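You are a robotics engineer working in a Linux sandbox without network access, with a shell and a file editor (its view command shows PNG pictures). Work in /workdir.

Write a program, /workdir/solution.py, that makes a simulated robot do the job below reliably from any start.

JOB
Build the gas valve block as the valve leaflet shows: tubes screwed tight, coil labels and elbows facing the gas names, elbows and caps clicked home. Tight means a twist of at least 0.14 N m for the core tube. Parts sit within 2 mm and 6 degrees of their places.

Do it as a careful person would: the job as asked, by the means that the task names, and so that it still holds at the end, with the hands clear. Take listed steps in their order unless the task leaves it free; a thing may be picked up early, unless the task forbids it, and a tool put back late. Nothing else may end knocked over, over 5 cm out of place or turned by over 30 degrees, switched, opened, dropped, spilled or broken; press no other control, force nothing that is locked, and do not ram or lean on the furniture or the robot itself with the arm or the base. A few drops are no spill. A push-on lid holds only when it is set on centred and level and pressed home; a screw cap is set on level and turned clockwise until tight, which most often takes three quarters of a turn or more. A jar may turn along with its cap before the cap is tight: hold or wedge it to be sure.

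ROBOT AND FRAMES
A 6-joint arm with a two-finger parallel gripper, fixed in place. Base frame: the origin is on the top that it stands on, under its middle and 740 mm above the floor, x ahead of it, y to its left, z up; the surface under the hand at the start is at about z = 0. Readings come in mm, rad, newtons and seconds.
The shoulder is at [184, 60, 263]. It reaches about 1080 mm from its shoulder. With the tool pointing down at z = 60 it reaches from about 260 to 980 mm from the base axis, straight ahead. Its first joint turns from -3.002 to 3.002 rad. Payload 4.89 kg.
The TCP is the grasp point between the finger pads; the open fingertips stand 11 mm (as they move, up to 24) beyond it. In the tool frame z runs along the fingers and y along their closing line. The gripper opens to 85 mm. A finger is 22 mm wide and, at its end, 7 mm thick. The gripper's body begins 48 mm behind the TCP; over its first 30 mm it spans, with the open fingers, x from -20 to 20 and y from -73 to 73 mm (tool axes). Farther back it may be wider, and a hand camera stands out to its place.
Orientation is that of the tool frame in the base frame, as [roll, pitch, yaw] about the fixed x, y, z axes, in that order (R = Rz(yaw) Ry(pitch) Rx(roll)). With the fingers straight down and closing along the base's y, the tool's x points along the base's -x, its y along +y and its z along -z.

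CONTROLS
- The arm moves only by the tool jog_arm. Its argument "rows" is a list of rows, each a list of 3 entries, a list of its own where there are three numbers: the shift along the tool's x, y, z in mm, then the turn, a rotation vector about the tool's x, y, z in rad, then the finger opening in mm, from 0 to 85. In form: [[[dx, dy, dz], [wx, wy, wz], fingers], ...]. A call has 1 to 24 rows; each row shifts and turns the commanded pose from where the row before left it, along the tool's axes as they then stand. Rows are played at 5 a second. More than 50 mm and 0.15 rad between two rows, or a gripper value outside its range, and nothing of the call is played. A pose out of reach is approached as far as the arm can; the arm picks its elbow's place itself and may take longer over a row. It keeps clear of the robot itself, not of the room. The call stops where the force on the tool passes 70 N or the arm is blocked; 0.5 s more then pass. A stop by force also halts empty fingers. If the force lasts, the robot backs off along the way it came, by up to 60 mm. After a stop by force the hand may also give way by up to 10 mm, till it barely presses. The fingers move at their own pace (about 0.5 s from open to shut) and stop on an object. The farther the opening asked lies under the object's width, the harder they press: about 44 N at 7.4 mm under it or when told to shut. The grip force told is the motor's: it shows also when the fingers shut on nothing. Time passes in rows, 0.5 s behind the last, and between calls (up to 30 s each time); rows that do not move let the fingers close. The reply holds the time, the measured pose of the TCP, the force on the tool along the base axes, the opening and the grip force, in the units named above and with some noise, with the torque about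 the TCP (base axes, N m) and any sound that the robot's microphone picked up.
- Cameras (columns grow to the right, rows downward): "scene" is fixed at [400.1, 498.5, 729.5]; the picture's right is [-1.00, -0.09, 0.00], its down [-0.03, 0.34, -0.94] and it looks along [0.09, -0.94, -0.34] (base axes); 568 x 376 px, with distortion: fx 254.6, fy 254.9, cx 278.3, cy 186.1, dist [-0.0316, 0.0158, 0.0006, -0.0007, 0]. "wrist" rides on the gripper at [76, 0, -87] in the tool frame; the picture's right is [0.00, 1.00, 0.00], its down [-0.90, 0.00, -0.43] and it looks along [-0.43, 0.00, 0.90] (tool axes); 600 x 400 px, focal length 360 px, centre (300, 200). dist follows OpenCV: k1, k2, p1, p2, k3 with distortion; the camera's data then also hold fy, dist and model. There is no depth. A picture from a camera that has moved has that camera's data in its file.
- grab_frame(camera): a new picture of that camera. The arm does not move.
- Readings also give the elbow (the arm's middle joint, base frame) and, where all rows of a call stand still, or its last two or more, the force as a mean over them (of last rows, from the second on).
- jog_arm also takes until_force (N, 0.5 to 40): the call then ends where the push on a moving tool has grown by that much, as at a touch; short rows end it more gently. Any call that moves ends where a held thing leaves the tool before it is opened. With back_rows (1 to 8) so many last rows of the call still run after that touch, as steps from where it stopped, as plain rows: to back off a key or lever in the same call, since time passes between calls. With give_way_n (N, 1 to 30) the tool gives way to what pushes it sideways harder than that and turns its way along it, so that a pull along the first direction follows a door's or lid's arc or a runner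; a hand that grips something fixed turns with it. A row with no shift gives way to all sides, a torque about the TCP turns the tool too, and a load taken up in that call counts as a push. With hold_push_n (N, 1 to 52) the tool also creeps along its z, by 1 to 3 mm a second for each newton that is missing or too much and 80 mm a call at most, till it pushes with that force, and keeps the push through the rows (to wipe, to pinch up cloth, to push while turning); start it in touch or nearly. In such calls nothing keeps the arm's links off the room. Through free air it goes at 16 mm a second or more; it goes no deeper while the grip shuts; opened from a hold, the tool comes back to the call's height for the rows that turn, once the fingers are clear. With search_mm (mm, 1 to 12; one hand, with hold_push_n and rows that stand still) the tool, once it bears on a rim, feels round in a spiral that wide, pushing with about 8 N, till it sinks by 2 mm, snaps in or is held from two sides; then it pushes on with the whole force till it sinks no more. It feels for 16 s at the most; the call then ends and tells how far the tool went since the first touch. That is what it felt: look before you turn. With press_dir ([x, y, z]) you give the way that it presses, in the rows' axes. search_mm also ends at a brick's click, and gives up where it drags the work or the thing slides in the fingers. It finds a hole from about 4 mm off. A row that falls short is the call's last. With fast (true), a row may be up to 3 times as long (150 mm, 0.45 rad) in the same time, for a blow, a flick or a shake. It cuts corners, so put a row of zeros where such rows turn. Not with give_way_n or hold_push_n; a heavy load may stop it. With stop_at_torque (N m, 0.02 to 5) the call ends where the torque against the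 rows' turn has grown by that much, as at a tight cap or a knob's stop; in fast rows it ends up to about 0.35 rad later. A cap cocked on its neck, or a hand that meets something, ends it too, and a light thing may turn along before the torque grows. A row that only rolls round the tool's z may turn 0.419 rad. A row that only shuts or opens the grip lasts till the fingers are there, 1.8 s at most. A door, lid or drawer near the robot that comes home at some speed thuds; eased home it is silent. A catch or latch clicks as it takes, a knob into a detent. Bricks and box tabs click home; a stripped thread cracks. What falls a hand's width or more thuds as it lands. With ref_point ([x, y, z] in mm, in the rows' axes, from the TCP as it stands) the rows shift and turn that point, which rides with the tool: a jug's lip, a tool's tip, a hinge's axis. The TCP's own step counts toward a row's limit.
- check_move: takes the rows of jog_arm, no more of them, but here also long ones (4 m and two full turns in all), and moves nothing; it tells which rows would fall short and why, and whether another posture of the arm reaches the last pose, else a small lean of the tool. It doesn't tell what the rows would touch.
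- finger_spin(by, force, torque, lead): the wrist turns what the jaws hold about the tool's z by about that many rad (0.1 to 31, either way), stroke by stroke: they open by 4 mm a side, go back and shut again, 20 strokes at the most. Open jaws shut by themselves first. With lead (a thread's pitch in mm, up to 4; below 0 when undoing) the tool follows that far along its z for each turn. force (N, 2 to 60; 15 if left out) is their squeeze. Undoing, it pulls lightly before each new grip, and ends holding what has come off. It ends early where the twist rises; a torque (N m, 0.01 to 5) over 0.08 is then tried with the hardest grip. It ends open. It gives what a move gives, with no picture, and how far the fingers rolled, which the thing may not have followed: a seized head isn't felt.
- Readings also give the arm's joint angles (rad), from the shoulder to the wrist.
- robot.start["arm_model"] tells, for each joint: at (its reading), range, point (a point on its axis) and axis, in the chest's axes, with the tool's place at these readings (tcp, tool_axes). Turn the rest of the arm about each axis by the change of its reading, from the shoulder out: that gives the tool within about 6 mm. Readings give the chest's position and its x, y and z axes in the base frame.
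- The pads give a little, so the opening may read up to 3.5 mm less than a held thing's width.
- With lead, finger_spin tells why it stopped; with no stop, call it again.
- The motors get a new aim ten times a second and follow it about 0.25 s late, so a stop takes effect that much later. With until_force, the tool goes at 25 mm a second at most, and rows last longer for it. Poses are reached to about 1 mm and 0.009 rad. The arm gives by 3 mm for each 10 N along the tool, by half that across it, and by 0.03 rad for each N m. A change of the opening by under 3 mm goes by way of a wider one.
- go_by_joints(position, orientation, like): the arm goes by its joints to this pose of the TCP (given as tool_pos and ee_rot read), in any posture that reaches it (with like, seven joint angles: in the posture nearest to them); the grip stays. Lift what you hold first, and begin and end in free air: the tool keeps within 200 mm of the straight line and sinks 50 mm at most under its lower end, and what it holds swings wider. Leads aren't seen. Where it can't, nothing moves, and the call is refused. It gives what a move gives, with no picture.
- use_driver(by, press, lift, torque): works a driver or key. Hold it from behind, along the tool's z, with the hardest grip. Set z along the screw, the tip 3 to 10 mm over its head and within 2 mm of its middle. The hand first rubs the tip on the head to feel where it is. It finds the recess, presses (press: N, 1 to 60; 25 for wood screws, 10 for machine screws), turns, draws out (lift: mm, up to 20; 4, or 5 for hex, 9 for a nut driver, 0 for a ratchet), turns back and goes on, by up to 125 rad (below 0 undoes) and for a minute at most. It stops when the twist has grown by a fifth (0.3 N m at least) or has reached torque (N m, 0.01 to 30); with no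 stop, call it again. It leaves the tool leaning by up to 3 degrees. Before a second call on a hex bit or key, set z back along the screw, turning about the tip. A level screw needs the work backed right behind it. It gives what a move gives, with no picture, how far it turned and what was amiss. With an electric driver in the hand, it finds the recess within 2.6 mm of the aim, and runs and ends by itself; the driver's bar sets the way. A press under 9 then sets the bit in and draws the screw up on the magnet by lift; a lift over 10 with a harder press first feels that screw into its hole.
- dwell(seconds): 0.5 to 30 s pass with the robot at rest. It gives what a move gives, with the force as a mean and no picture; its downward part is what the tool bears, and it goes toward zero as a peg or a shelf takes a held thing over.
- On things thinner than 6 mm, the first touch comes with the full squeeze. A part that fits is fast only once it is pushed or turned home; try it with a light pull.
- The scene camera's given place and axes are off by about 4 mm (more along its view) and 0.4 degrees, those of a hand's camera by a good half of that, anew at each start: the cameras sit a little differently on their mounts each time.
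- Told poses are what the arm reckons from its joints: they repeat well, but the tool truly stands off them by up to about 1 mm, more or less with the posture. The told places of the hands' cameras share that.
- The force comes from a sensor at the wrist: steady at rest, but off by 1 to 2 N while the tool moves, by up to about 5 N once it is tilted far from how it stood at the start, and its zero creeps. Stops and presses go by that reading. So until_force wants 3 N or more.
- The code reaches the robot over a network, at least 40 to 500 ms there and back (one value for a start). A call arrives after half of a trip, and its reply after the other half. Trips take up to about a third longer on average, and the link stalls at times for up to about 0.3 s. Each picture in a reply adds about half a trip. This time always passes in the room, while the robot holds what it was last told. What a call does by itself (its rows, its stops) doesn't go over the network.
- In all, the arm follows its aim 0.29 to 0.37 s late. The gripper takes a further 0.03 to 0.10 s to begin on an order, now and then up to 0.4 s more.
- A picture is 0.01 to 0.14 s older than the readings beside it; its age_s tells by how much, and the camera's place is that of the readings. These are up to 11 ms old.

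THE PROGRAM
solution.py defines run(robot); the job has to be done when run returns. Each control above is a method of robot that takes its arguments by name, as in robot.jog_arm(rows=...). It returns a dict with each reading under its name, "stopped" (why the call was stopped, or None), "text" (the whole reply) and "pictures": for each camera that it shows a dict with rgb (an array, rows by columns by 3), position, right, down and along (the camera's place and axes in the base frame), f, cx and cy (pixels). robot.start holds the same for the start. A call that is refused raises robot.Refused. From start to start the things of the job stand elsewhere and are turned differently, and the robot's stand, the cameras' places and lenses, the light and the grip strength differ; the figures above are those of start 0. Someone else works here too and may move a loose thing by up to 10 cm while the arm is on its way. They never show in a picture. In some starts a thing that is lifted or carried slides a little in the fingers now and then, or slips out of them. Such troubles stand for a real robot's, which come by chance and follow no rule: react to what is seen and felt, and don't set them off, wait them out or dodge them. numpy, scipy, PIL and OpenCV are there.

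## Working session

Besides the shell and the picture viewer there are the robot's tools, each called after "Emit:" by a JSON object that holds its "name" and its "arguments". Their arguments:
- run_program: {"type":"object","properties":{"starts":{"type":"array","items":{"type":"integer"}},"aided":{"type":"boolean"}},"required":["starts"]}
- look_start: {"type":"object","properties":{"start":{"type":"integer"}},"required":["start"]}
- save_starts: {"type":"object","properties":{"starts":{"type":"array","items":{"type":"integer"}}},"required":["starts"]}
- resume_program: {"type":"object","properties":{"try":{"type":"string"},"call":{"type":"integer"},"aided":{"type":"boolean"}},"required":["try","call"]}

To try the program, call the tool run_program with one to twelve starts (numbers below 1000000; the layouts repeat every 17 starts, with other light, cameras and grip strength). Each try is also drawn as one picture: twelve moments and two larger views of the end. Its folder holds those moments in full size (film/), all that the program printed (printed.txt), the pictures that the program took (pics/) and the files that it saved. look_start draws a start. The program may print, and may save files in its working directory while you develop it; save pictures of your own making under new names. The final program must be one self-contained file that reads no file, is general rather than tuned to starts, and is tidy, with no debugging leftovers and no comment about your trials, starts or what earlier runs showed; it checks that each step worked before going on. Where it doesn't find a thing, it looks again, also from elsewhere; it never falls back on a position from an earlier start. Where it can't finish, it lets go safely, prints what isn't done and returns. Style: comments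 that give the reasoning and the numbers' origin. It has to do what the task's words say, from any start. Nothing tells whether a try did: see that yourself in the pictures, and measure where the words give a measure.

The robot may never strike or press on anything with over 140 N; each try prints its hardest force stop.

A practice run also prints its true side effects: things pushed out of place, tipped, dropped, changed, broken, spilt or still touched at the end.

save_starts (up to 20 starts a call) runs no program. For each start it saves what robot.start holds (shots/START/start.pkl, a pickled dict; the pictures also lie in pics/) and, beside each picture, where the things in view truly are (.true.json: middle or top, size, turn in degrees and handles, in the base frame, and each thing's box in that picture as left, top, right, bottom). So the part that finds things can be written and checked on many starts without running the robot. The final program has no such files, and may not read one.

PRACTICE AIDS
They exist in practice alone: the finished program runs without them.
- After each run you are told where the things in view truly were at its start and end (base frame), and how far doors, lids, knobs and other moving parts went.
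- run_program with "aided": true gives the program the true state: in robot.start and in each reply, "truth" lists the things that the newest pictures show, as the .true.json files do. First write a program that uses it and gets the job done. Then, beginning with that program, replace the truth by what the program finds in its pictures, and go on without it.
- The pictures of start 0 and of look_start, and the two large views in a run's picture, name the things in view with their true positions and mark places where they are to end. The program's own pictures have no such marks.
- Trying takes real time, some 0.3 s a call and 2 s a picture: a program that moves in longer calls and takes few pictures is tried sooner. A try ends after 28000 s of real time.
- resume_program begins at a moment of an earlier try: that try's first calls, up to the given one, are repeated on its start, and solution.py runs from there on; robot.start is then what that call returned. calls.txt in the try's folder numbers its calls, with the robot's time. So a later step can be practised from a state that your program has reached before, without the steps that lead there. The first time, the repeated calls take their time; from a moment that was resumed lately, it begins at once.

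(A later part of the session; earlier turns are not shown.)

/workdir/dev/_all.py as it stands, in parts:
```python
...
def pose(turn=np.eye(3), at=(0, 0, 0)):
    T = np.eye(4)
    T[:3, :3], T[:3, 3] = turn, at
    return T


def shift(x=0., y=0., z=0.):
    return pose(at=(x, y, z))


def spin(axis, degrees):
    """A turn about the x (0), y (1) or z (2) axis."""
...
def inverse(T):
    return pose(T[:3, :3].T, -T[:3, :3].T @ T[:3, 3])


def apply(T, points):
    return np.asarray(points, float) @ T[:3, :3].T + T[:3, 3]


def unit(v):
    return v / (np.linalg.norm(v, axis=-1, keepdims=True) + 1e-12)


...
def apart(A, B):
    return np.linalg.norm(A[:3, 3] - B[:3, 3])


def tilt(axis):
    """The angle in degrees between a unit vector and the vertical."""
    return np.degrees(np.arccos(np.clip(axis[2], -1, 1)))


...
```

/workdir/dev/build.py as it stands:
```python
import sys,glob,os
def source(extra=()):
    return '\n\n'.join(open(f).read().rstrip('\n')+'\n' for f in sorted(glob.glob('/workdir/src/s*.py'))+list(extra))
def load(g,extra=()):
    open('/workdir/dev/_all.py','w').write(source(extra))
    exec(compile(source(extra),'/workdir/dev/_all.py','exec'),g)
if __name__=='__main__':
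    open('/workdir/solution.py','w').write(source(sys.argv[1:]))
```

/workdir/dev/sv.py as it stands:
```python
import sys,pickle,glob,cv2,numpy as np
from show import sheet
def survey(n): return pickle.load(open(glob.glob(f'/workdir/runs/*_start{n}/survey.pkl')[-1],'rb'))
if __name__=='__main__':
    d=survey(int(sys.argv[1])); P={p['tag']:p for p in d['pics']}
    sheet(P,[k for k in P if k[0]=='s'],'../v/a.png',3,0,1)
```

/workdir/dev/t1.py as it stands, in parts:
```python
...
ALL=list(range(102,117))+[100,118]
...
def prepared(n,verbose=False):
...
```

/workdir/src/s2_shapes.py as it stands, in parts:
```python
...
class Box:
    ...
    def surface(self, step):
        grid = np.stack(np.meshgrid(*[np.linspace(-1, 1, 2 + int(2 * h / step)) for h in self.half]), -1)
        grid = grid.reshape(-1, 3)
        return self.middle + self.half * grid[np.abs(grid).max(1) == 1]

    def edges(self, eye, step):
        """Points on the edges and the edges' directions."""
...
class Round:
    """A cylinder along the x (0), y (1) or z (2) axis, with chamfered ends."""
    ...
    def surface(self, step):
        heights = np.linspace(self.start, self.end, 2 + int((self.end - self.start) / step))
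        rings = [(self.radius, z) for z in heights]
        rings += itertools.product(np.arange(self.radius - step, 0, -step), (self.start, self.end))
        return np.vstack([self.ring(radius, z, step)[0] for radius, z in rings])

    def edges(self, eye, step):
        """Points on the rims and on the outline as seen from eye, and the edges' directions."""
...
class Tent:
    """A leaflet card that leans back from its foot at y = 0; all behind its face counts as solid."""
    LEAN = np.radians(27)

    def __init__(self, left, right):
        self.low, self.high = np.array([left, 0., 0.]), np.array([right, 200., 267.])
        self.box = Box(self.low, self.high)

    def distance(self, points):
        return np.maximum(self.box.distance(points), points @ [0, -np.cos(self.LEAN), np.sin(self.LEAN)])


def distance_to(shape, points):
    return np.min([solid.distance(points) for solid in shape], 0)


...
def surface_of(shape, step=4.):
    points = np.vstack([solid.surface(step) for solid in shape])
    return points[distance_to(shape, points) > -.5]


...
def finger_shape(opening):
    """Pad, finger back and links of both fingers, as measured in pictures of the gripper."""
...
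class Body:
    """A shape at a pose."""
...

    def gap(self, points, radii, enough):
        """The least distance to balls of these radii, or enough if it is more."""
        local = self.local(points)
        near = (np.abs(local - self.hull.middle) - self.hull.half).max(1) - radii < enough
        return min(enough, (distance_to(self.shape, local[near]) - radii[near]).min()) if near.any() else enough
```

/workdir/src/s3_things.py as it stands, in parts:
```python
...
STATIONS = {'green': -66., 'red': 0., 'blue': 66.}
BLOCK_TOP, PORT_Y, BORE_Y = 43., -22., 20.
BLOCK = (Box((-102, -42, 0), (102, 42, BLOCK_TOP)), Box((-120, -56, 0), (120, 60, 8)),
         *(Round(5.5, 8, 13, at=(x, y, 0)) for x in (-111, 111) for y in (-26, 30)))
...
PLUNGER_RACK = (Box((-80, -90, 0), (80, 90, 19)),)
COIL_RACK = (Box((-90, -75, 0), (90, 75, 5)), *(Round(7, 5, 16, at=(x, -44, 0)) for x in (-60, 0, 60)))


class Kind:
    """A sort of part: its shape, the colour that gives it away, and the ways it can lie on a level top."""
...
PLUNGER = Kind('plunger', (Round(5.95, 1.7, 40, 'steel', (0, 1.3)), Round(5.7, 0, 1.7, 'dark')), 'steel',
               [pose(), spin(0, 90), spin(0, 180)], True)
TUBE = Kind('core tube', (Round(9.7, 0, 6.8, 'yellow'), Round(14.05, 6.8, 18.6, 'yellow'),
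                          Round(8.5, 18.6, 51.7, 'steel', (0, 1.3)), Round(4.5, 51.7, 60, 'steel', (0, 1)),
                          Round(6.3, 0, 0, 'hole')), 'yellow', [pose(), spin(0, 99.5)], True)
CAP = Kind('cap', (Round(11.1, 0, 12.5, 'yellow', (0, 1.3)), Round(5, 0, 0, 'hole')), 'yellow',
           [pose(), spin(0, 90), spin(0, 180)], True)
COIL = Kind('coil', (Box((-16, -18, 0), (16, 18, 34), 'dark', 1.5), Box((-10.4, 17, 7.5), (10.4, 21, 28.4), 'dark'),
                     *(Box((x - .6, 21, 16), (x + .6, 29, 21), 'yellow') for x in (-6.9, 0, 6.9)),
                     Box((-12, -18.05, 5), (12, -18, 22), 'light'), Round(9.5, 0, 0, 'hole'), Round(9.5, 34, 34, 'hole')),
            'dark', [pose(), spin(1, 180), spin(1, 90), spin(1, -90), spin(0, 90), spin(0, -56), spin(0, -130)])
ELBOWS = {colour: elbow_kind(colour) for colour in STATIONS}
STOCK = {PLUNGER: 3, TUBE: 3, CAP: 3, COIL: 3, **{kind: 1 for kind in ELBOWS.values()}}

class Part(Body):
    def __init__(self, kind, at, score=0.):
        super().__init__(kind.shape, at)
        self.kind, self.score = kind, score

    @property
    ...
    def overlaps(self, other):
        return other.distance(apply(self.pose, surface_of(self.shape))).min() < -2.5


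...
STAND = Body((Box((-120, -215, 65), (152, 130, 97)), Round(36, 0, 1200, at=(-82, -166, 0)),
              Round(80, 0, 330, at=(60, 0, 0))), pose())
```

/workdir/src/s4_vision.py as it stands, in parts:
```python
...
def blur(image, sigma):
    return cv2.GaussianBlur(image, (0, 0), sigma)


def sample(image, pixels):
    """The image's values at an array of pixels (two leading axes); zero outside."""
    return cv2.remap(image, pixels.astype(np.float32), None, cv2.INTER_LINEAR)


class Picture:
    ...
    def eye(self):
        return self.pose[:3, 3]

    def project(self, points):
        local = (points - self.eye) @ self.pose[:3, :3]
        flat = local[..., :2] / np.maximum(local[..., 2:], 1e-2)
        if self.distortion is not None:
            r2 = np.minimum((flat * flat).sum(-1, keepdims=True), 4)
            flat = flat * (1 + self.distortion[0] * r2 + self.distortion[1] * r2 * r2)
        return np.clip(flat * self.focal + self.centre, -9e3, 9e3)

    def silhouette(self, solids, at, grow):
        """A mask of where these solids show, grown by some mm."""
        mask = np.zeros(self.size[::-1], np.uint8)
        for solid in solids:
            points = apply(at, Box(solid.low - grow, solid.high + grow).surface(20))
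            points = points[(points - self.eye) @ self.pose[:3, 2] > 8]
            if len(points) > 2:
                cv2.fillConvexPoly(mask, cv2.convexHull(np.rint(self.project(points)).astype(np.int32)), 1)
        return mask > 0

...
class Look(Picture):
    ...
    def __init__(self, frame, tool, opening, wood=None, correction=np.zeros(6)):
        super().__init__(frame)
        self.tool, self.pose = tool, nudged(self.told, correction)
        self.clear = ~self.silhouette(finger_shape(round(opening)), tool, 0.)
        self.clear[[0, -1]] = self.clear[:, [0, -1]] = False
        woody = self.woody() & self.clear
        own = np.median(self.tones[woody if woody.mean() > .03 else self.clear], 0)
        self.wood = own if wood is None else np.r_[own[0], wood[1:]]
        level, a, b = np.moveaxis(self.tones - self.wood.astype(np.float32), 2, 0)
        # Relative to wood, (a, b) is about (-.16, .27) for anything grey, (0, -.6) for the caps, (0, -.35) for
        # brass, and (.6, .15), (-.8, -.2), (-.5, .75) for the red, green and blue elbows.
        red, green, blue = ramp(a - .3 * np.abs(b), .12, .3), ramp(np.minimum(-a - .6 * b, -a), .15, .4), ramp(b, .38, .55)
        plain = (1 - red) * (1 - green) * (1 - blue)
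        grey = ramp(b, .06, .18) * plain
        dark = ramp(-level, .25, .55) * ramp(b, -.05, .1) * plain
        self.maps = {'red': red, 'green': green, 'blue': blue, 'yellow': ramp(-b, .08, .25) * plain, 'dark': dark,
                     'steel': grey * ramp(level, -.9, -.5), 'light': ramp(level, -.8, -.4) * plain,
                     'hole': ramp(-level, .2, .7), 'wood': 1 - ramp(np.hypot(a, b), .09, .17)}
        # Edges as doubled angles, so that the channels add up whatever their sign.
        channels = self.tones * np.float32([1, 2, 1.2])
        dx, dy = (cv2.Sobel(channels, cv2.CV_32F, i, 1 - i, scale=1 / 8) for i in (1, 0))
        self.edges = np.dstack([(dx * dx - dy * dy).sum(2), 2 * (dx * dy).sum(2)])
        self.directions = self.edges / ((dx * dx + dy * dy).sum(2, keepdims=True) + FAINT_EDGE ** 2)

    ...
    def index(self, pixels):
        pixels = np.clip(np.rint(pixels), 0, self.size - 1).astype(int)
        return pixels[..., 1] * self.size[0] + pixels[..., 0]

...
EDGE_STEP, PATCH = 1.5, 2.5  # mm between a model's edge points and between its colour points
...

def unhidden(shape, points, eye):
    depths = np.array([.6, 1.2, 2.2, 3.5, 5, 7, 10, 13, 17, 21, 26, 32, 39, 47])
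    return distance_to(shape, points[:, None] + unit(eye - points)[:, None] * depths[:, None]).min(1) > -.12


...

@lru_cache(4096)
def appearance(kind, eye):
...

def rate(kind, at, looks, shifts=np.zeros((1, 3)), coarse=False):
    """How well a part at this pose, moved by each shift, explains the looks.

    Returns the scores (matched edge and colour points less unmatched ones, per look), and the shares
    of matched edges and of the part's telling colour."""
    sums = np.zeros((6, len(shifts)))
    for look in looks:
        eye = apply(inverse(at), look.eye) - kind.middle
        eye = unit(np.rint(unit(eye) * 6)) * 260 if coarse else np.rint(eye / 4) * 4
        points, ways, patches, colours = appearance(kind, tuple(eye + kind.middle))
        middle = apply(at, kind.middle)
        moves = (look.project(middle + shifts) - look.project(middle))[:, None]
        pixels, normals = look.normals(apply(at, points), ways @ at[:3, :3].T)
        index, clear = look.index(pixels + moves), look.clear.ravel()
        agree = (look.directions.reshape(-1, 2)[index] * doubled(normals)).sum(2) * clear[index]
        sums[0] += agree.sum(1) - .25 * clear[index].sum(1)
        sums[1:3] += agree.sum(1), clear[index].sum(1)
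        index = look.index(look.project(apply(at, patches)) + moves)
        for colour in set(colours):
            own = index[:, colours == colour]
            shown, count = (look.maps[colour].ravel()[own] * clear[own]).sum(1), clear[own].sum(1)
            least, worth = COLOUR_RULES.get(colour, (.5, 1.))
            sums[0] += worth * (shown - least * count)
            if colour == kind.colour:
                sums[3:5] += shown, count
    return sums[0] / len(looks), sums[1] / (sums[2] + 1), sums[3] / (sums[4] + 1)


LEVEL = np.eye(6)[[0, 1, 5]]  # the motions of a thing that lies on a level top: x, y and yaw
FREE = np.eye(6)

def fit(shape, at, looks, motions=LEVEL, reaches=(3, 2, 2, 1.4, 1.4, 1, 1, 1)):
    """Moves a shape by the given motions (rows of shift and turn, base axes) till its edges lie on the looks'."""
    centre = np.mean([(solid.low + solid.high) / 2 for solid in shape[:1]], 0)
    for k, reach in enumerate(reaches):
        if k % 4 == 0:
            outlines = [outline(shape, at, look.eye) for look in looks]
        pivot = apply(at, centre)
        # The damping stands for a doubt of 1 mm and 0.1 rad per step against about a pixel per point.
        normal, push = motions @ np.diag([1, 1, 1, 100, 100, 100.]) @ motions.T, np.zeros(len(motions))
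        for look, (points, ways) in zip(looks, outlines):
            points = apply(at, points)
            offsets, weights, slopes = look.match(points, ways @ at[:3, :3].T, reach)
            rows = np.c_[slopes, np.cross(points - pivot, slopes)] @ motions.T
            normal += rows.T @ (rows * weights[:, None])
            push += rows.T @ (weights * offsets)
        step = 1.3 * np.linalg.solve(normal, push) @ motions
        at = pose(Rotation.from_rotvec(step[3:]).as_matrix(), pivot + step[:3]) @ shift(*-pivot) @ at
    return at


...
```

```bash
cd /workdir && python - <<'E'
s=open('src/s3_things.py').read()
s=s.replace("COIL_RACK = (Box((-90, -75, 0), (90, 75, 5)), *(Round(7, 5, 16, at=(x, -44, 0)) for x in (-60, 0, 60)))",
"""COIL_RACK = (Box((-90, -75, 0), (90, 75, 5)),
             *(Round(radius, 5, top, at=(x, -44, 0)) for x in (-62, 0, 62) for radius, top in ((8, 11.5), (3.7, 16))))
LEAFLET = (Tent(-211, 211),)
LEAFLET_FACE = (Box((-210, 0, 0), (210, .1, 297)),)""")
open('src/s3_things.py','w').write(s)

s=open('src/s2_shapes.py').read()
s=s.replace('''    LEAN = np.radians(27)
''','''    LEAN = 27.
''').replace("points @ [0, -np.cos(self.LEAN), np.sin(self.LEAN)])","points @ -spin(0, -self.LEAN)[:3, 1])")
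s=s.replace('''def distance_to(shape, points):''','''class Plan:
    """A grid over the bench in the block's frame. Its covered cells make a solid: unknown things that
    count as 90 mm tall, and as tall as the leaflet along the back of the bench."""
    CELL = 2.
    X, Y = np.meshgrid(np.arange(-700, 760, CELL), np.arange(-420, 400, CELL))
    low, high = np.array([-700., -420., 0.]), np.array([760., 400., 270.])

    def __init__(self, covered):
        self.maps = [(self.CELL * (ndimage.distance_transform_edt(~cells) - 1), height)
                     for cells, height in ((covered, 90), (covered & (self.Y > 150), 270)) if cells.any()]

    @classmethod
    def points(cls, frame, height=0.):
        return apply(frame, np.dstack([cls.X, cls.Y, np.full(cls.X.shape, height)]))

    def distance(self, points):
        cells = np.rint((points[..., :2] - self.low[:2]) / self.CELL).astype(int)
        i, j = cells[..., 1].clip(0, self.X.shape[0] - 1), cells[..., 0].clip(0, self.X.shape[1] - 1)
        return np.min([np.maximum(flat[i, j], points[..., 2] - height) for flat, height in self.maps]
                      + [np.full(i.shape, 999.)], 0)


def distance_to(shape, points):''')
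s=s.replace('''    def gap(self, points, radii, enough):''','''    def holds(self, points):
        """Which of the points lie inside."""
        local = self.local(points)
        inside = (np.abs(local - self.hull.middle) < self.hull.half).all(-1)
        if inside.any():
            inside[inside] = distance_to(self.shape, local[inside]) < -.12
        return inside

    def gap(self, points, radii, enough):''')
open('src/s2_shapes.py','w').write(s)

s=open('src/s4_vision.py').read()
a=s.index("def unhidden("); b=s.index("@lru_cache(4096)")
s=s[:a]+'''def unhidden(bodies, points, eye):
    """Which points are seen from eye past these bodies."""
    depths = np.array([.6, 1.2, 2.2, 3.5, 5, 7, 10, 13, 17, 21, 26, 32, 39, 47, 56, 66, 78])
    rays = points[:, None] + unit(eye - points)[:, None] * depths[:, None]
    return ~np.any([body.holds(rays).any(1) for body in bodies] + [np.zeros(len(points), bool)], 0)


def outline(shape, at, eye, others=()):
    """The edge points of a shape that are seen from eye, and their directions, in the shape's frame."""
    points, ways = map(np.vstack, zip(*[solid.edges(apply(inverse(at), eye), EDGE_STEP) for solid in shape]))
    seen = unhidden([Body(shape, at), *others], apply(at, points), eye)
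    return points[seen], ways[seen]


'''+s[b:]
s=s.replace("def rate(kind, at, looks, shifts=np.zeros((1, 3)), coarse=False):","def rate(kind, at, looks, others=(), shifts=np.zeros((1, 3)), coarse=False):")
s=s.replace('''        middle = apply(at, kind.middle)
''','''        if others:
            seen, shown = (unhidden(others, apply(at, p), look.eye) for p in (points, patches))
            points, ways, patches, colours = points[seen], ways[seen], patches[shown], colours[shown]
        middle = apply(at, kind.middle)
''')
s=s.replace("def fit(shape, at, looks, motions=LEVEL, reaches","def fit(shape, at, looks, motions=LEVEL, others=(), reaches").replace("outlines = [outline(shape, at, look.eye) for look in looks]","outlines = [outline(shape, at, look.eye, others) for look in looks]")
s=s.replace("""        self.clear = ~self.silhouette(finger_shape(round(opening)), tool, 0.)
""","""        self.clear = ~self.silhouette(finger_shape(round(opening)), tool, 0.) & ~self.silhouette(STAND.shape, pose(), 2.)
""")
s=s.replace("""            points = apply(at, Box(solid.low - grow, solid.high + grow).surface(20))
""","""            points = surface_of((solid,), 20.)
            points = apply(at, points + grow * np.sign(points - points.mean(0)))
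""")
open('src/s4_vision.py','w').write(s)
E
cat > src/s5_world.py <<'E'
# ---------------------------------------------------------------------------------------------
# What the robot knows of the bench, and how it finds it in pictures
# ---------------------------------------------------------------------------------------------

def bench_cover(block, looks, height):
    """A plan of what is not wood (+0.5), wood (-0.5) or unseen (0) at a height.

    On the bench itself one look that shows wood is proof enough; higher up the looks are averaged."""
    points = Plan.points(block, height)
    pixels = [look.project(points) for look in looks]
    seen = np.array([sample(look.clear.astype(np.float32), p) > .99 for look, p in zip(looks, pixels)])
    wood = np.array([sample(look.maps['wood'], p) for look, p in zip(looks, pixels)]) * seen
    return np.float32((.5 - (wood.sum(0) / seen.sum(0).clip(1) if height else wood.max(0))) * seen.any(0))


def find_rectangle(cover, size, low, high):
    """The pose in the plan of the rectangle, with its middle between low and high, that stands out best."""
    best = (-np.inf, None)
    for yaw in np.arange(-30, 31, 1.5):
        points = Plan.points(spin(2, yaw))[..., :2]
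        turned = sample(cover, (points - Plan.low[:2]) / Plan.CELL)
        inner, whole, outer = (cv2.boxFilter(turned, -1, [int((side + band) / Plan.CELL) | 1 for side in size],
                                             normalize=False) for band in (-16, 0, 16))
        score = (2 * whole - inner - outer) * ((points > low) & (points < high)).all(2)
        i = np.unravel_index(score.argmax(), score.shape)
        if score[i] > best[0]:
            best = (score[i], spin(2, yaw) @ shift(Plan.X[i], Plan.Y[i]))
    return best[1]


def spots(look, colour):
    """The rays through the blobs of a colour in a look, with their strengths."""
    size = 3.5 * look.focal[0] / look.eye[2]
    shown = look.maps[colour] * look.clear
    response = blur(shown, size) - .7 * blur(shown, 4 * size)
    rows, columns = np.nonzero((response == ndimage.maximum_filter(response, int(6 * size))) & (response > .15))
    flat = (np.c_[columns, rows] - look.centre) / look.focal
    return zip(response[rows, columns], unit(np.c_[flat, np.ones(len(flat))] @ look.pose[:3, :3].T))


SHIFTS = np.array([(x, y, 0) for x in np.arange(-8, 9, 2.) for y in np.arange(-8, 9, 2.)])


class World:
    def __init__(self, block):
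        self.block = Body(BLOCK, block)
        self.racks, self.loose, self.fitted = [], [], []
        # Till it has been surveyed, all that may stand on the bench is one lump, with the leaflets behind it.
        self.wall = Body((Box((-2000, 370, 0), (2000, 900, 2000)), Box((-1100, 150, 0), (-680, 400, 500))), block)
        self.furniture = [Body((Box((-600, -320, 0), (1200, 250, 100)),), block),
                          Body((Tent(-320, 1000),), block @ shift(y=130))]

    def bodies(self, but=None):
        return [body for body in (self.block, self.wall, *self.racks, *self.furniture, *self.loose, *self.fitted)
                if body is not but]

    def around(self, point, but=None):
        """The things near a point that may hide some of a part there."""
        return [body for body in (self.block, *self.racks, *self.loose, *self.fitted)
                if body is not but and body.hull.distance(body.local(point)) < 70]

    def map_bench(self, looks):
        """Finds the racks beside the block, the leaflet behind it, and what else covers the bench."""
        block = self.block.pose
        covers = {height: bench_cover(block, looks, height) for height in (0, 5, 19)}
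        self.racks = []
        for shape, low, high in ((PLUNGER_RACK, (-450, -200), (-150, 200)), (COIL_RACK, (150, -200), (420, 200))):
            at = block @ find_rectangle(covers[shape[0].high[2]], 2 * shape[0].half[:2], low, high)
            self.racks.append(Body(shape, fit(shape[:1], at, [look for look in looks if apart(look.pose, at) < 550])))
        foot = block @ find_rectangle(covers[0], (420, 190), (-250, 150), (250, 400)) @ shift(y=-95)
        face = fit(LEAFLET_FACE, foot @ spin(0, -Tent.LEAN), [look for look in looks if apart(look.pose, foot) < 550])
        leaflet = Body(LEAFLET, face @ spin(0, Tent.LEAN) @ shift(y=-2))
        points = Plan.points(block, 1.)
        covered = ndimage.binary_closing(covers[0] > .1, iterations=6) | (covers[0] == 0) & (Plan.Y > 150)
        for body in (self.block, leaflet, *self.racks):
            covered &= body.hull.distance(body.local(points)) > 10
        # No part is 60 mm across, so what is wider than that is something else.
        covered = cv2.morphologyEx(covered.astype(np.uint8), cv2.MORPH_OPEN, np.ones((30, 30), np.uint8)) > 0
        self.furniture = [leaflet, Body((Plan(covered),), block)]

    def in_sight(self, point, eye):
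        ray = point + np.outer(np.arange(25, np.linalg.norm(eye - point), 8), unit(eye - point))
        return not any(body.holds(ray).any() for body in (STAND, self.block, self.furniture[0]))

    def showing(self, point, looks, most=4):
        """The nearest of the looks that show a point."""
        clear = [look for look in looks if look.clear.ravel()[look.index(look.project(point))]
                 and self.in_sight(point, look.eye)]
        return sorted(clear, key=lambda look: np.linalg.norm(look.eye - point))[:most]

    def floors(self, point):
        """The heights of the level tops on which a part at this place could stand."""
        heights, lowest = [0.], 0.
        for body in (self.block, *self.racks):
            for top in (solid for solid in body.shape if isinstance(solid, Box)):
                beyond = (np.abs(body.local(point) - top.middle) - top.half)[:2].max()
                heights += [top.high[2]] * int(beyond < 8)
                lowest = max(lowest, top.high[2] * (beyond < -8))
        return [height for height in heights if height >= lowest]

    def settle(self, kind, at, looks, but=None):
        """The part fitted from this pose: lying as it does, or any way if that explains the looks clearly better."""
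        others = self.around(apply(at, kind.middle), but)
        poses = [fit(kind.shape, at, looks, LEVEL, others)]
        if len(looks) > 1:
            poses.append(fit(kind.shape, poses[0], looks, FREE, others, (4, 3, 3, 2, 2, 2, 1.4, 1.4, 1, 1, 1, 1)))
        parts = [Part(kind, at, *np.ravel(rate(kind, at, looks, others))) for at in poses]
        return parts[-1] if parts[-1].score > parts[0].score + .12 * abs(parts[0].score) + 2 else parts[0]

    def search(self, kind, eye, ray, looks):
        """The best of all the ways in which a part of this kind could lie on a ray."""
        tries = []
        for rest, floor in itertools.product(kind.rests, (0, 5, 8, 19, BLOCK_TOP)):
            point = eye + ray * (floor + apply(rest, kind.middle)[2] - eye[2]) / ray[2]
            views = self.showing(point, looks) if floor in self.floors(point) else []
            for yaw in range(0, 360, 360 if kind.is_round and abs(rest[2, 2]) > .99 else 15) if views else ():
                at = shift(*point[:2], floor) @ spin(2, yaw) @ rest
                scores = rate(kind, at, views[:3], (), SHIFTS, True)[0]
                tries.append((scores.max(), shift(*SHIFTS[scores.argmax()]) @ at, views))
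        best = sorted(tries, key=lambda entry: -entry[0])[:4]
        return max((self.settle(kind, at, views) for score, at, views in best if score > .6 * best[0][0]),
                   key=lambda part: part.score, default=None)

    def find_missing(self, looks):
        """Searches the looks for the kinds of which too few are known."""
        for kind in STOCK:
            lacking = STOCK[kind] - sum(part.kind is kind for part in self.loose + self.fitted)
            blobs = [(*blob, look) for look in looks for blob in spots(look, kind.colour)] if lacking > 0 else []
            found, tried = [], []
            for _, ray, look in sorted(blobs, key=lambda blob: -blob[0]):
                path = look.eye + np.outer(np.arange(look.eye[2], 0, -3) - look.eye[2], ray / ray[2])
                hits = [body.holds(path).argmax() or len(path) for body in (self.block, *self.racks)]
                path = path[:min(hits)]
                if (any(body.holds(path).any() for body in (self.wall, self.furniture[0]))
                        or self.furniture[1].holds(path[-1:]).any()
                        or any(part.distance(path).min() < 2 for part in self.loose + self.fitted + found)
                        or any(np.linalg.norm(path - point, axis=1).min() < 6 for point in tried)):
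                    continue
                tried.append(path[-3])
                part = self.search(kind, look.eye, ray, looks)
                LOG.append((kind, part, _))
                if part and part.plausible:
                    found.append(part)
            for part in sorted(found, key=lambda part: -part.score):
                if lacking > 0 and not any(part.overlaps(other) for other in self.loose + self.fitted):
                    self.loose.append(part)
                    lacking -= 1
E
python - <<'E'
s=open('/workdir/src/s3_things.py').read()
s=s.replace('''    def __init__(self, kind, at, score=0.):
        super().__init__(kind.shape, at)
        self.kind, self.score = kind, score
''','''    """A part at a pose, with the score and the shares of its edges and colour that the pictures bore out."""

    def __init__(self, kind, at, score=0., edges=0., colour=0.):
        super().__init__(kind.shape, at)
        self.kind, self.score, self.edges, self.colour = kind, score, edges, colour

    @property
    def plausible(self):
        return self.edges > .45 and self.colour > .3
''')
s=s.replace("STOCK = {PLUNGER: 3, TUBE: 3, CAP: 3, COIL: 3, **{kind: 1 for kind in ELBOWS.values()}}","STOCK = {COIL: 3, **{kind: 1 for kind in ELBOWS.values()}, TUBE: 3, CAP: 3, PLUNGER: 3}")
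open('/workdir/src/s3_things.py','w').write(s)
E
cat > dev/t6.py <<'E'
from t1 import *
import t1
NAME={'coil':'valve coil','plunger':'valve plunger','cap':'coil cap','core tube':'core tube',**{c+' elbow':c+' hose elbow' for c in STATIONS}}
def err(p,T):
    c=[x for x in T if x['name']==NAME[p.kind.name]]
    x=min(c,key=lambda x:np.linalg.norm(p.middle-x['centre']))
    return p.middle-x['centre'],x
def desc(p,T):
    e,x=err(p,T)
    return f"{p.kind.name:12s} sc {p.score:5.0f} e {p.edges:.2f} c {p.colour:.2f} err {e.round(1)} tilt {tilt(p.pose[:3,2]):.0f}/{x['tilt']} yaw {(np.degrees(np.arctan2(p.pose[1,0],p.pose[0,0]))-x['yaw']+180)%360-180 if not p.kind.is_round else 0:.0f}"
if __name__=='__main__':
  for n in (map(int,sys.argv[1:]) if sys.argv[1:] else ALL):
    B,L,T=prepared(n); t=time.time(); t1.LOG=[]
    w=World(B); w.map_bench(L); t2=time.time(); w.find_missing(L)
    print(n,len(w.loose),'searches',len(t1.LOG),round(t2-t,1),round(time.time()-t2,1))
    for p in w.loose: print('  ',desc(p,T))
    for k,p,s in t1.LOG:
        if p and p not in w.loose and p.edges>.35: print('     rej',desc(p,T),round(s,2),apply(inverse(B),p.middle).round())
E
cd dev && python t6.py 108
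```

```text
Traceback (most recent call last):
  File "/workdir/dev/t6.py", line 14, in <module>
    w=World(B); w.map_bench(L); t2=time.time(); w.find_missing(L)
                                                ~~~~~~~~~~~~~~^^^
  File "/workdir/dev/_all.py", line 795, in find_missing
    part = self.search(kind, look.eye, ray, looks)
  File "/workdir/dev/_all.py", line 776, in search
    return max((self.settle(kind, at, views) for score, at, views in best if score > .6 * best[0][0]),
  File "/workdir/dev/_all.py", line 776, in <genexpr>
    return max((self.settle(kind, at, views) for score, at, views in best if score > .6 * best[0][0]),
                ~~~~~~~~~~~^^^^^^^^^^^^^^^^^
  File "/workdir/dev/_all.py", line 759, in settle
    poses = [fit(kind.shape, at, looks, LEVEL, others)]
             ~~~^^^^^^^^^^^^^^^^^^^^^^^^^^^^^^^^^^^^^^
  File "/workdir/dev/_all.py", line 596, in fit
    offsets, weights, slopes = look.match(points, ways @ at[:3, :3].T, reach)
                               ~~~~~~~~~~^^^^^^^^^^^^^^^^^^^^^^^^^^^^^^^^^^^^
  File "/workdir/dev/_all.py", line 499, in match
    edges = sample(self.edges, pixels[:, None] + normals[:, None] * steps[:, None])
  File "/workdir/dev/_all.py", line 414, in sample
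    return cv2.remap(image, pixels.astype(np.float32), None, cv2.INTER_LINEAR)
           ~~~~~~~~~^^^^^^^^^^^^^^^^^^^^^^^^^^^^^^^^^^^^^^^^^^^^^^^^^^^^^^^^^^
cv2.error: OpenCV(4.12.0) /io/opencv/modules/imgproc/src/imgwarp.cpp:1703: error: (-215:Assertion failed) !_map1.empty() in function 'remap'
```

```bash
cd /workdir && python - <<'E'
s=open('src/s4_vision.py').read()
s=s.replace("""    return cv2.remap(image, pixels.astype(np.float32), None, cv2.INTER_LINEAR)
""","""    if not pixels.size:
        return np.zeros(pixels.shape[:2] + image.shape[2:])
    return cv2.remap(image, pixels.astype(np.float32), None, cv2.INTER_LINEAR)
""")
open('src/s4_vision.py','w').write(s)
E
cd dev && OMP_NUM_THREADS=1 python t6.py 108
```

```text
108 15 searches 697 4.4 429.9
   coil         sc   188 e 0.52 c 0.88 err [-9.5  3.6  0. ] tilt 0/0 yaw -178
   coil         sc   178 e 0.65 c 0.63 err [-0.7 -0.2  0. ] tilt 180/0 yaw 180
   coil         sc   175 e 0.55 c 0.73 err [-0.4 -0.7  0.9] tilt 88/0 yaw 29
   green elbow  sc   108 e 0.63 c 0.84 err [-1.   0.2 -0. ] tilt 90/90 yaw -83
   red elbow    sc   111 e 0.65 c 0.90 err [-0.8 -0.3 -0. ] tilt 90/90 yaw 63
   blue elbow   sc    76 e 0.65 c 0.52 err [-0.6  0.1  0.2] tilt 90/90 yaw -3
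   core tube    sc   159 e 0.77 c 0.76 err [-0.8 -0.6 -0. ] tilt 0/0 yaw 0
   core tube    sc   151 e 0.77 c 0.84 err [-0.6 -0.4 -0. ] tilt 0/0 yaw 0
   core tube    sc   132 e 0.75 c 0.77 err [-1.1 -0.3 -0. ] tilt 0/0 yaw 0
   cap          sc   122 e 0.94 c 0.96 err [-1.  -0.4  0.3] tilt 0/0 yaw 0
   cap          sc   116 e 0.91 c 0.95 err [-1.7 -0.   0.2] tilt 0/0 yaw 0
   cap          sc   113 e 0.94 c 0.96 err [-1.5 -0.2  0.3] tilt 0/0 yaw 0
   plunger      sc    79 e 0.59 c 0.92 err [ 222.  -588.7  -14.1] tilt 90/0 yaw 0
   plunger      sc    66 e 0.53 c 0.99 err [-117.9  443.5  -14.1] tilt 90/0 yaw 0
   plunger      sc    65 e 0.75 c 0.35 err [-0.3 -0.2  0. ] tilt 0/0 yaw 0
     rej coil         sc    97 e 0.36 c 0.68 err [-5.1 -2.1 -2. ] tilt 22/0 yaw 3 0.74 [ 358. -150.   15.]
     rej coil         sc   113 e 0.36 c 0.87 err [-5.8  1.2 -1.6] tilt 163/0 yaw 10 0.64 [  99. -122.   15.]
     rej coil         sc    94 e 0.37 c 0.72 err [-26.6 355.4   0.8] tilt 24/0 yaw -162 0.59 [-255. -143.   18.]
     rej coil         sc    10 e 0.36 c 0.57 err [-135.1 -225.7    3.1] tilt 56/0 yaw -153 0.55 [629. -37.  20.]
     rej coil         sc   136 e 0.53 c 0.97 err [-356.2  879.     0. ] tilt 0/0 yaw -115 0.52 [-778. -473.   17.]
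     rej coil         sc    92 e 0.36 c 0.91 err [-321.8  719.6    3.6] tilt 130/0 yaw -162 0.5 [-619. -438.   21.]
     rej coil         sc   100 e 0.45 c 0.70 err [-28.3 405.1  -2.7] tilt 102/0 yaw -27 0.47 [-304. -145.   14.]
     rej coil         sc    48 e 0.47 c 0.39 err [   5.5 -301.6   -1. ] tilt 90/0 yaw -151 0.37 [705. 103.  16.]
     rej coil         sc    65 e 0.74 c 0.06 err [  78.3 -241.4   -1. ] tilt 90/0 yaw -23 0.29 [597. -67.  16.]
     rej coil         sc    26 e 0.46 c 0.52 err [-125.8  315.2    1.6] tilt 136/0 yaw -81 0.22 [-215. -242.   19.]
     rej red elbow    sc    82 e 0.55 c 0.99 err [ 215.5 -772.7    1.8] tilt 37/90 yaw 73 0.71 [617.  93.  10.]
     rej core tube    sc    34 e 0.40 c 0.60 err [-220.  -317.7   -0. ] tilt 0/0 yaw 0 0.77 [ 259. -118.   30.]
     rej core tube    sc    38 e 0.42 c 0.47 err [  63.  -323.2   -3.6] tilt 8/0 yaw 0 0.76 [265. 165.  26.]
     rej cap          sc    22 e 0.61 c 0.34 err [ 223.5 -401.4    5.1] tilt 90/0 yaw 0 0.55 [753. 239.  11.]
     rej plunger      sc    37 e 0.57 c 0.87 err [  35.  -715.2  -14.1] tilt 90/0 yaw 0 0.72 [605. -82.   6.]
     rej plunger      sc    31 e 0.49 c 0.97 err [ 80.5   3.3 -14.1] tilt 90/0 yaw 0 0.71 [-114.  -37.    6.]
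     rej plunger      sc    40 e 0.39 c 0.95 err [ 175.6 -428.3  -14.1] tilt 90/0 yaw 0 0.68 [318.  58.   6.]
     rej plunger      sc    21 e 0.60 c 0.01 err [ -0.5 -38.5 -14.9] tilt 106/0 yaw 0 0.67 [-159. -131.    5.]
     rej plunger      sc    36 e 0.52 c 0.90 err [158.    3.7 -14.1] tilt 90/0 yaw 0 0.66 [-114.   41.    6.]
     rej plunger      sc    27 e 0.37 c 0.85 err [62.1 42.9 -1.9] tilt 78/0 yaw 0 0.66 [-153.  -55.   18.]
     rej plunger      sc    30 e 0.38 c 0.95 err [  63.8 -429.1  -16.7] tilt 78/0 yaw 0 0.65 [319. -54.   3.]
     rej plunger      sc    44 e 0.48 c 0.99 err [ 94.3 -14.2  20.7] tilt 83/0 yaw 0 0.63 [-96. -23.  41.]
     rej plunger      sc    37 e 0.42 c 0.95 err [  50.6 -415.6  -16.3] tilt 83/0 yaw 0 0.63 [305. -67.   4.]
     rej plunger      sc    34 e 0.46 c 0.92 err [65.6 48.  -2.6] tilt 83/0 yaw 0 0.63 [-288.  -68.   18.]
     rej plunger      sc    38 e 0.35 c 0.95 err [  46.7 -580.7   -1.5] tilt 72/0 yaw 0 0.62 [470. -71.  19.]
     rej plunger      sc    53 e 0.47 c 0.98 err [ 211.5 -774.3  -14.1] tilt 90/0 yaw 0 0.62 [664.  94.   6.]
     rej plunger      sc    26 e 0.43 c 0.87 err [76.6 -6.6 -2.3] tilt 112/0 yaw 0 0.62 [-234.  -57.   18.]
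     rej plunger      sc    39 e 0.42 c 0.98 err [  94.7 -206.3   22.5] tilt 79/0 yaw 0 0.62 [ 96. -23.  43.]
     rej plunger      sc    43 e 0.43 c 0.99 err [ 68.1 -10.1 -10. ] tilt 72/0 yaw 0 0.62 [-100.  -49.   10.]
     rej plunger      sc    28 e 0.38 c 0.84 err [62.1 42.9 -2.1] tilt 78/0 yaw 0 0.61 [-153.  -55.   18.]
     rej plunger      sc    31 e 0.38 c 0.87 err [ 184.9 -274.   -10.8] tilt 62/0 yaw 0 0.61 [164.  68.   9.]
     rej plunger      sc    29 e 0.39 c 0.83 err [217.7  56.   -3.5] tilt 96/0 yaw 0 0.61 [-166.  100.   17.]
     rej plunger      sc    38 e 0.51 c 0.93 err [  63.9 -429.3  -16.2] tilt 78/0 yaw 0 0.6 [319. -53.   4.]
     rej plunger      sc    44 e 0.49 c 0.95 err [234.1  47.1  -3. ] tilt 80/0 yaw 0 0.59 [-288.  101.   17.]
     rej plunger      sc    38 e 0.49 c 0.96 err [139.2 -14.2  21.1] tilt 92/0 yaw 0 0.59 [-96.  22.  41.]
     rej plunger      sc    12 e 0.36 c 0.45 err [171.1 -89.1 -11.1] tilt 91/0 yaw 0 0.59 [-21.  54.   9.]
     rej plunger      sc    32 e 0.43 c 0.78 err [ 61.9 -30.7  -2.2] tilt 100/0 yaw 0 0.59 [-167.  -69.   18.]
     rej plunger      sc    21 e 0.48 c 0.80 err [  81.4 -224.3  -13.6] tilt 100/0 yaw 0 0.59 [114. -36.   6.]
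     rej plunger      sc    35 e 0.37 c 0.85 err [ 126.4 -223.3   -8. ] tilt 75/0 yaw 0 0.58 [113.   9.  12.]
     rej plunger      sc    39 e 0.45 c 0.89 err [ 62.  -30.6  -2.3] tilt 78/0 yaw 0 0.57 [-167.  -68.   18.]
     rej plunger      sc    39 e 0.37 c 0.98 err [284.8 409.3 -14.1] tilt 90/0 yaw 0 0.57 [-650.  151.    6.]
     rej plunger      sc    26 e 0.35 c 0.80 err [ 187.  -274.2  -14.1] tilt 90/0 yaw 0 0.57 [164.  70.   6.]
     rej plunger      sc    11 e 0.37 c 0.39 err [171.4 -28.2 -11.9] tilt 87/0 yaw 0 0.57 [-82.  54.   8.]
     rej plunger      sc    26 e 0.36 c 0.98 err [-292.7  -27.1  -14.1] tilt 90/0 yaw 0 0.55 [ -83. -410.    6.]
     rej plunger      sc    31 e 0.39 c 0.72 err [126.7   3.3 -11.6] tilt 88/0 yaw 0 0.55 [-114.    9.    9.]
     rej plunger      sc    42 e 0.62 c 0.97 err [126.2 -45.8  20.1] tilt 87/0 yaw 0 0.54 [-65.   9.  40.]
     rej plunger      sc    24 e 0.49 c 0.99 err [ 157.9 -223.8  -14.1] tilt 90/0 yaw 0 0.53 [113.  41.   6.]
     rej plunger      sc    34 e 0.40 c 0.92 err [158.3   3.7 -14.1] tilt 90/0 yaw 0 0.51 [-114.   41.    6.]
     rej plunger      sc    42 e 0.50 c 1.00 err [154.  -27.5  20.2] tilt 82/0 yaw 0 0.51 [-83.  37.  40.]
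     rej plunger      sc    36 e 0.42 c 0.89 err [ 62.  -30.6  -1.9] tilt 77/0 yaw 0 0.51 [-167.  -68.   18.]
     rej plunger      sc    32 e 0.36 c 0.82 err [ 111.5 -222.    -0.6] tilt 54/0 yaw 0 0.51 [112.  -6.  19.]
     rej plunger      sc    21 e 0.38 c 0.93 err [230.6   2.8  10.5] tilt 3/0 yaw 0 0.49 [-200.  100.   31.]
     rej plunger      sc    27 e 0.44 c 0.87 err [76.5 -6.6 -2.5] tilt 112/0 yaw 0 0.48 [-234.  -57.   18.]
     rej plunger      sc    39 e 0.45 c 0.92 err [ 188.2 -275.4  -16.7] tilt 80/0 yaw 0 0.48 [165.  71.   3.]
     rej plunger      sc    10 e 0.37 c 0.32 err [171.2 -48.8 -11.6] tilt 93/0 yaw 0 0.48 [-62.  54.   9.]
     rej plunger      sc    31 e 0.38 c 0.90 err [79.3 61.2 -3. ] tilt 83/0 yaw 0 0.47 [-302.  -54.   17.]
     rej plunger      sc    17 e 0.44 c 0.91 err [  80.9 -203.8   -6.1] tilt 90/0 yaw 0 0.46 [ 93. -36.  14.]
     rej plunger      sc    46 e 0.62 c 0.17 err [-1.1 -0.3  0.5] tilt 1/0 yaw 0 0.46 [-240. -134.   21.]
     rej plunger      sc    35 e 0.43 c 0.53 err [-313.2  534.4  -14.1] tilt 90/0 yaw 0 0.45 [-775. -447.    6.]
     rej plunger      sc    33 e 0.38 c 0.66 err [-293.3  504.5  -14.1] tilt 90/0 yaw 0 0.44 [-745. -427.    6.]
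     rej plunger      sc    44 e 0.50 c 0.97 err [ 153.7 -193.4   20.9] tilt 88/0 yaw 0 0.43 [83. 36. 41.]
     rej plunger      sc    43 e 0.50 c 0.99 err [154.  -27.5  20.3] tilt 83/0 yaw 0 0.41 [-83.  37.  40.]
     rej plunger      sc    38 e 0.40 c 0.98 err [ 334.6 -871.   -14.1] tilt 90/0 yaw 0 0.4 [761. 217.   6.]
     rej plunger      sc    44 e 0.50 c 0.88 err [ 325.6 -879.2  -14.1] tilt 90/0 yaw 0 0.36 [769. 208.   6.]
     rej plunger      sc    27 e 0.44 c 0.82 err [ 97.6 -13.7  -3.7] tilt 110/0 yaw 0 0.36 [-184.  -33.   16.]
     rej plunger      sc     9 e 0.86 c 0.86 err [148.9  13.7  -9.9] tilt 100/0 yaw 0 0.33 [-254.   15.   10.]
     rej plunger      sc    35 e 0.39 c 0.98 err [147.8 516.  -14.1] tilt 90/0 yaw 0 0.31 [-756.   14.    6.]
     rej plunger      sc    35 e 0.39 c 0.98 err [147.8 516.  -14.1] tilt 90/0 yaw 0 0.31 [-756.   14.    6.]
     rej plunger      sc    32 e 0.42 c 0.98 err [-92.8 523.2 -14.1] tilt 90/0 yaw 0 0.31 [-764. -226.    6.]
     rej plunger      sc    34 e 0.35 c 0.98 err [-85.4 516.4 -14.1] tilt 90/0 yaw 0 0.31 [-757. -219.    6.]
     rej plunger      sc    33 e 0.45 c 0.98 err [-57.9 510.1 -14.1] tilt 90/0 yaw 0 0.31 [-750. -191.    6.]
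     rej plunger      sc    33 e 0.45 c 0.98 err [-57.9 510.1 -14.1] tilt 90/0 yaw 0 0.31 [-750. -191.    6.]
     rej plunger      sc    33 e 0.45 c 0.98 err [-57.9 510.1 -14.1] tilt 90/0 yaw 0 0.31 [-750. -191.    6.]
     rej plunger      sc    41 e 0.37 c 0.99 err [-56.2 490.8 -14.1] tilt 90/0 yaw 0 0.31 [-731. -190.    6.]
     rej plunger      sc    42 e 0.38 c 0.99 err [-56.1 490.8 -14.1] tilt 90/0 yaw 0 0.31 [-731. -190.    6.]
     rej plunger      sc    44 e 0.38 c 0.99 err [-129.9  455.4  -14.1] tilt 90/0 yaw 0 0.3 [-696. -263.    6.]
     rej plunger      sc    62 e 0.49 c 0.99 err [-130.5  454.8  -14.1] tilt 90/0 yaw 0 0.3 [-695. -264.    6.]
     rej plunger      sc    62 e 0.49 c 0.99 err [-130.5  454.8  -14.1] tilt 90/0 yaw 0 0.3 [-695. -264.    6.]
     rej plunger      sc    61 e 0.50 c 0.99 err [-117.8  443.6  -14.1] tilt 90/0 yaw 0 0.3 [-684. -251.    6.]
     rej plunger      sc    20 e 0.40 c 0.83 err [100.8  26.3  -2.7] tilt 116/0 yaw 0 0.29 [-224.  -30.   17.]
     rej plunger      sc    52 e 0.75 c 0.21 err [-0.9 -0.3  0. ] tilt 0/0 yaw 0 0.26 [-197. -131.   20.]
```

```bash
cd /workdir/dev && cat > t7.py <<'E'
from t1 import *
def true_pose(x,kind):
    R=spin(2,x['yaw']); b=Body(kind.shape,pose())
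    return shift(*x['centre'])@R@shift(*-b.hull.middle)
def crop(l,P,kind,draw=True,half=36,k=5,img=None):
    c=l.project(apply(P,kind.middle)); x,y=int(c[0])-half,int(c[1])-half
    src=l.rgb[...,::-1] if img is None else img
    src=cv2.copyMakeBorder(src,half,half,half,half,0)
    im=cv2.resize(src[y+half:y+3*half,x+half:x+3*half],None,fx=k,fy=k,interpolation=cv2.INTER_CUBIC)
    if draw:
        pts,_=outline(kind.shape,P,l.eye)
        for q in (l.project(apply(P,pts))-[x,y]+.5)*k: cv2.circle(im,tuple(q.astype(int)),1,(0,0,255),-1)
    return im
if __name__=='__main__':
    n=int(sys.argv[1]); B,L,T=prepared(n); w=World(B); rows=[]
    w.furniture=[Body(LEAFLET,B@shift(y=400))]
    for x in [x for x in T if x['name']=='valve coil']:
        P=true_pose(x,COIL); V=w.showing(np.array(x['centre']),L); P=fit(COIL.shape,P,V)
        print(x['centre'],rate(COIL,P,V),len(V))
        V=(V*3)[:3]
        rows.append(np.hstack([crop(l,P,COIL,d) for l in V for d in (0,1)]))
    cv2.imwrite('../v/a.png',np.vstack(rows))
E
python t7.py 108
```

```text
[171.0, -501.0, 17.0] (array([218.29]), array([0.67]), array([0.89])) 4Traceback (most recent call last):
  File "/workdir/dev/t7.py", line 21, in <module>
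    rows.append(np.hstack([crop(l,P,COIL,d) for l in V for d in (0,1)]))
                           ~~~~^^^^^^^^^^^^
  File "/workdir/dev/t7.py", line 9, in crop
    im=cv2.resize(src[y+half:y+3*half,x+half:x+3*half],None,fx=k,fy=k,interpolation=cv2.INTER_CUBIC)
cv2.error: OpenCV(4.12.0) /io/opencv/modules/imgproc/src/resize.cpp:4208: error: (-215:Assertion failed) !ssize.empty() in function 'resize'
```

View /workdir/v/a.png

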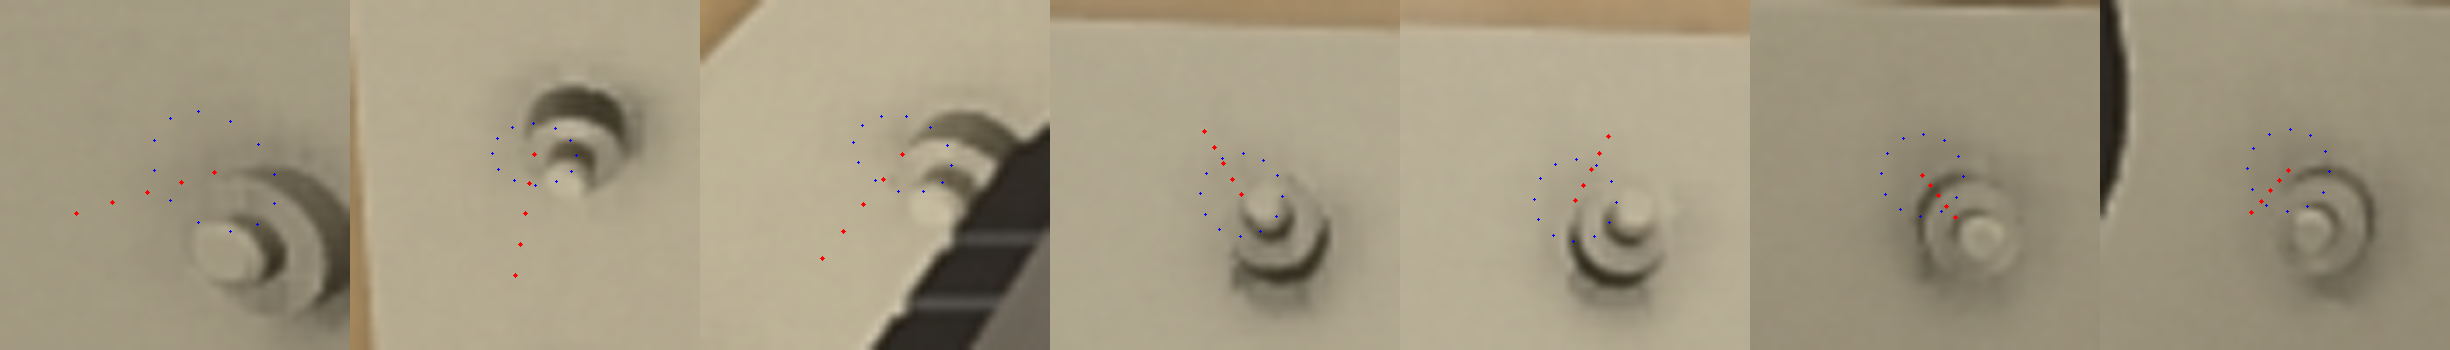

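```bash
cd /workdir && python - <<'E'
s=open('src/s5_world.py').read()
s=s.replace("""        clear = [look for look in looks if look.clear.ravel()[look.index(look.project(point))]
                 and self.in_sight(point, look.eye)]""","""        star = point + 10 * np.r_[np.eye(3), -np.eye(3)]
        clear = [look for look in looks if look.clear.ravel()[look.index(look.project(star))].all()
                 and self.in_sight(point, look.eye)]""")
open('src/s5_world.py','w').write(s)
E
cd dev && python t7.py 108
```

```text
[171.0, -501.0, 17.0] (array([275.01]), array([0.7]), array([0.91])) 4
[142.0, -756.0, 17.0] (array([230.78]), array([0.68]), array([0.74])) 4
[385.0, -804.0, 17.0] (array([165.76]), array([0.64]), array([0.59])) 2
```

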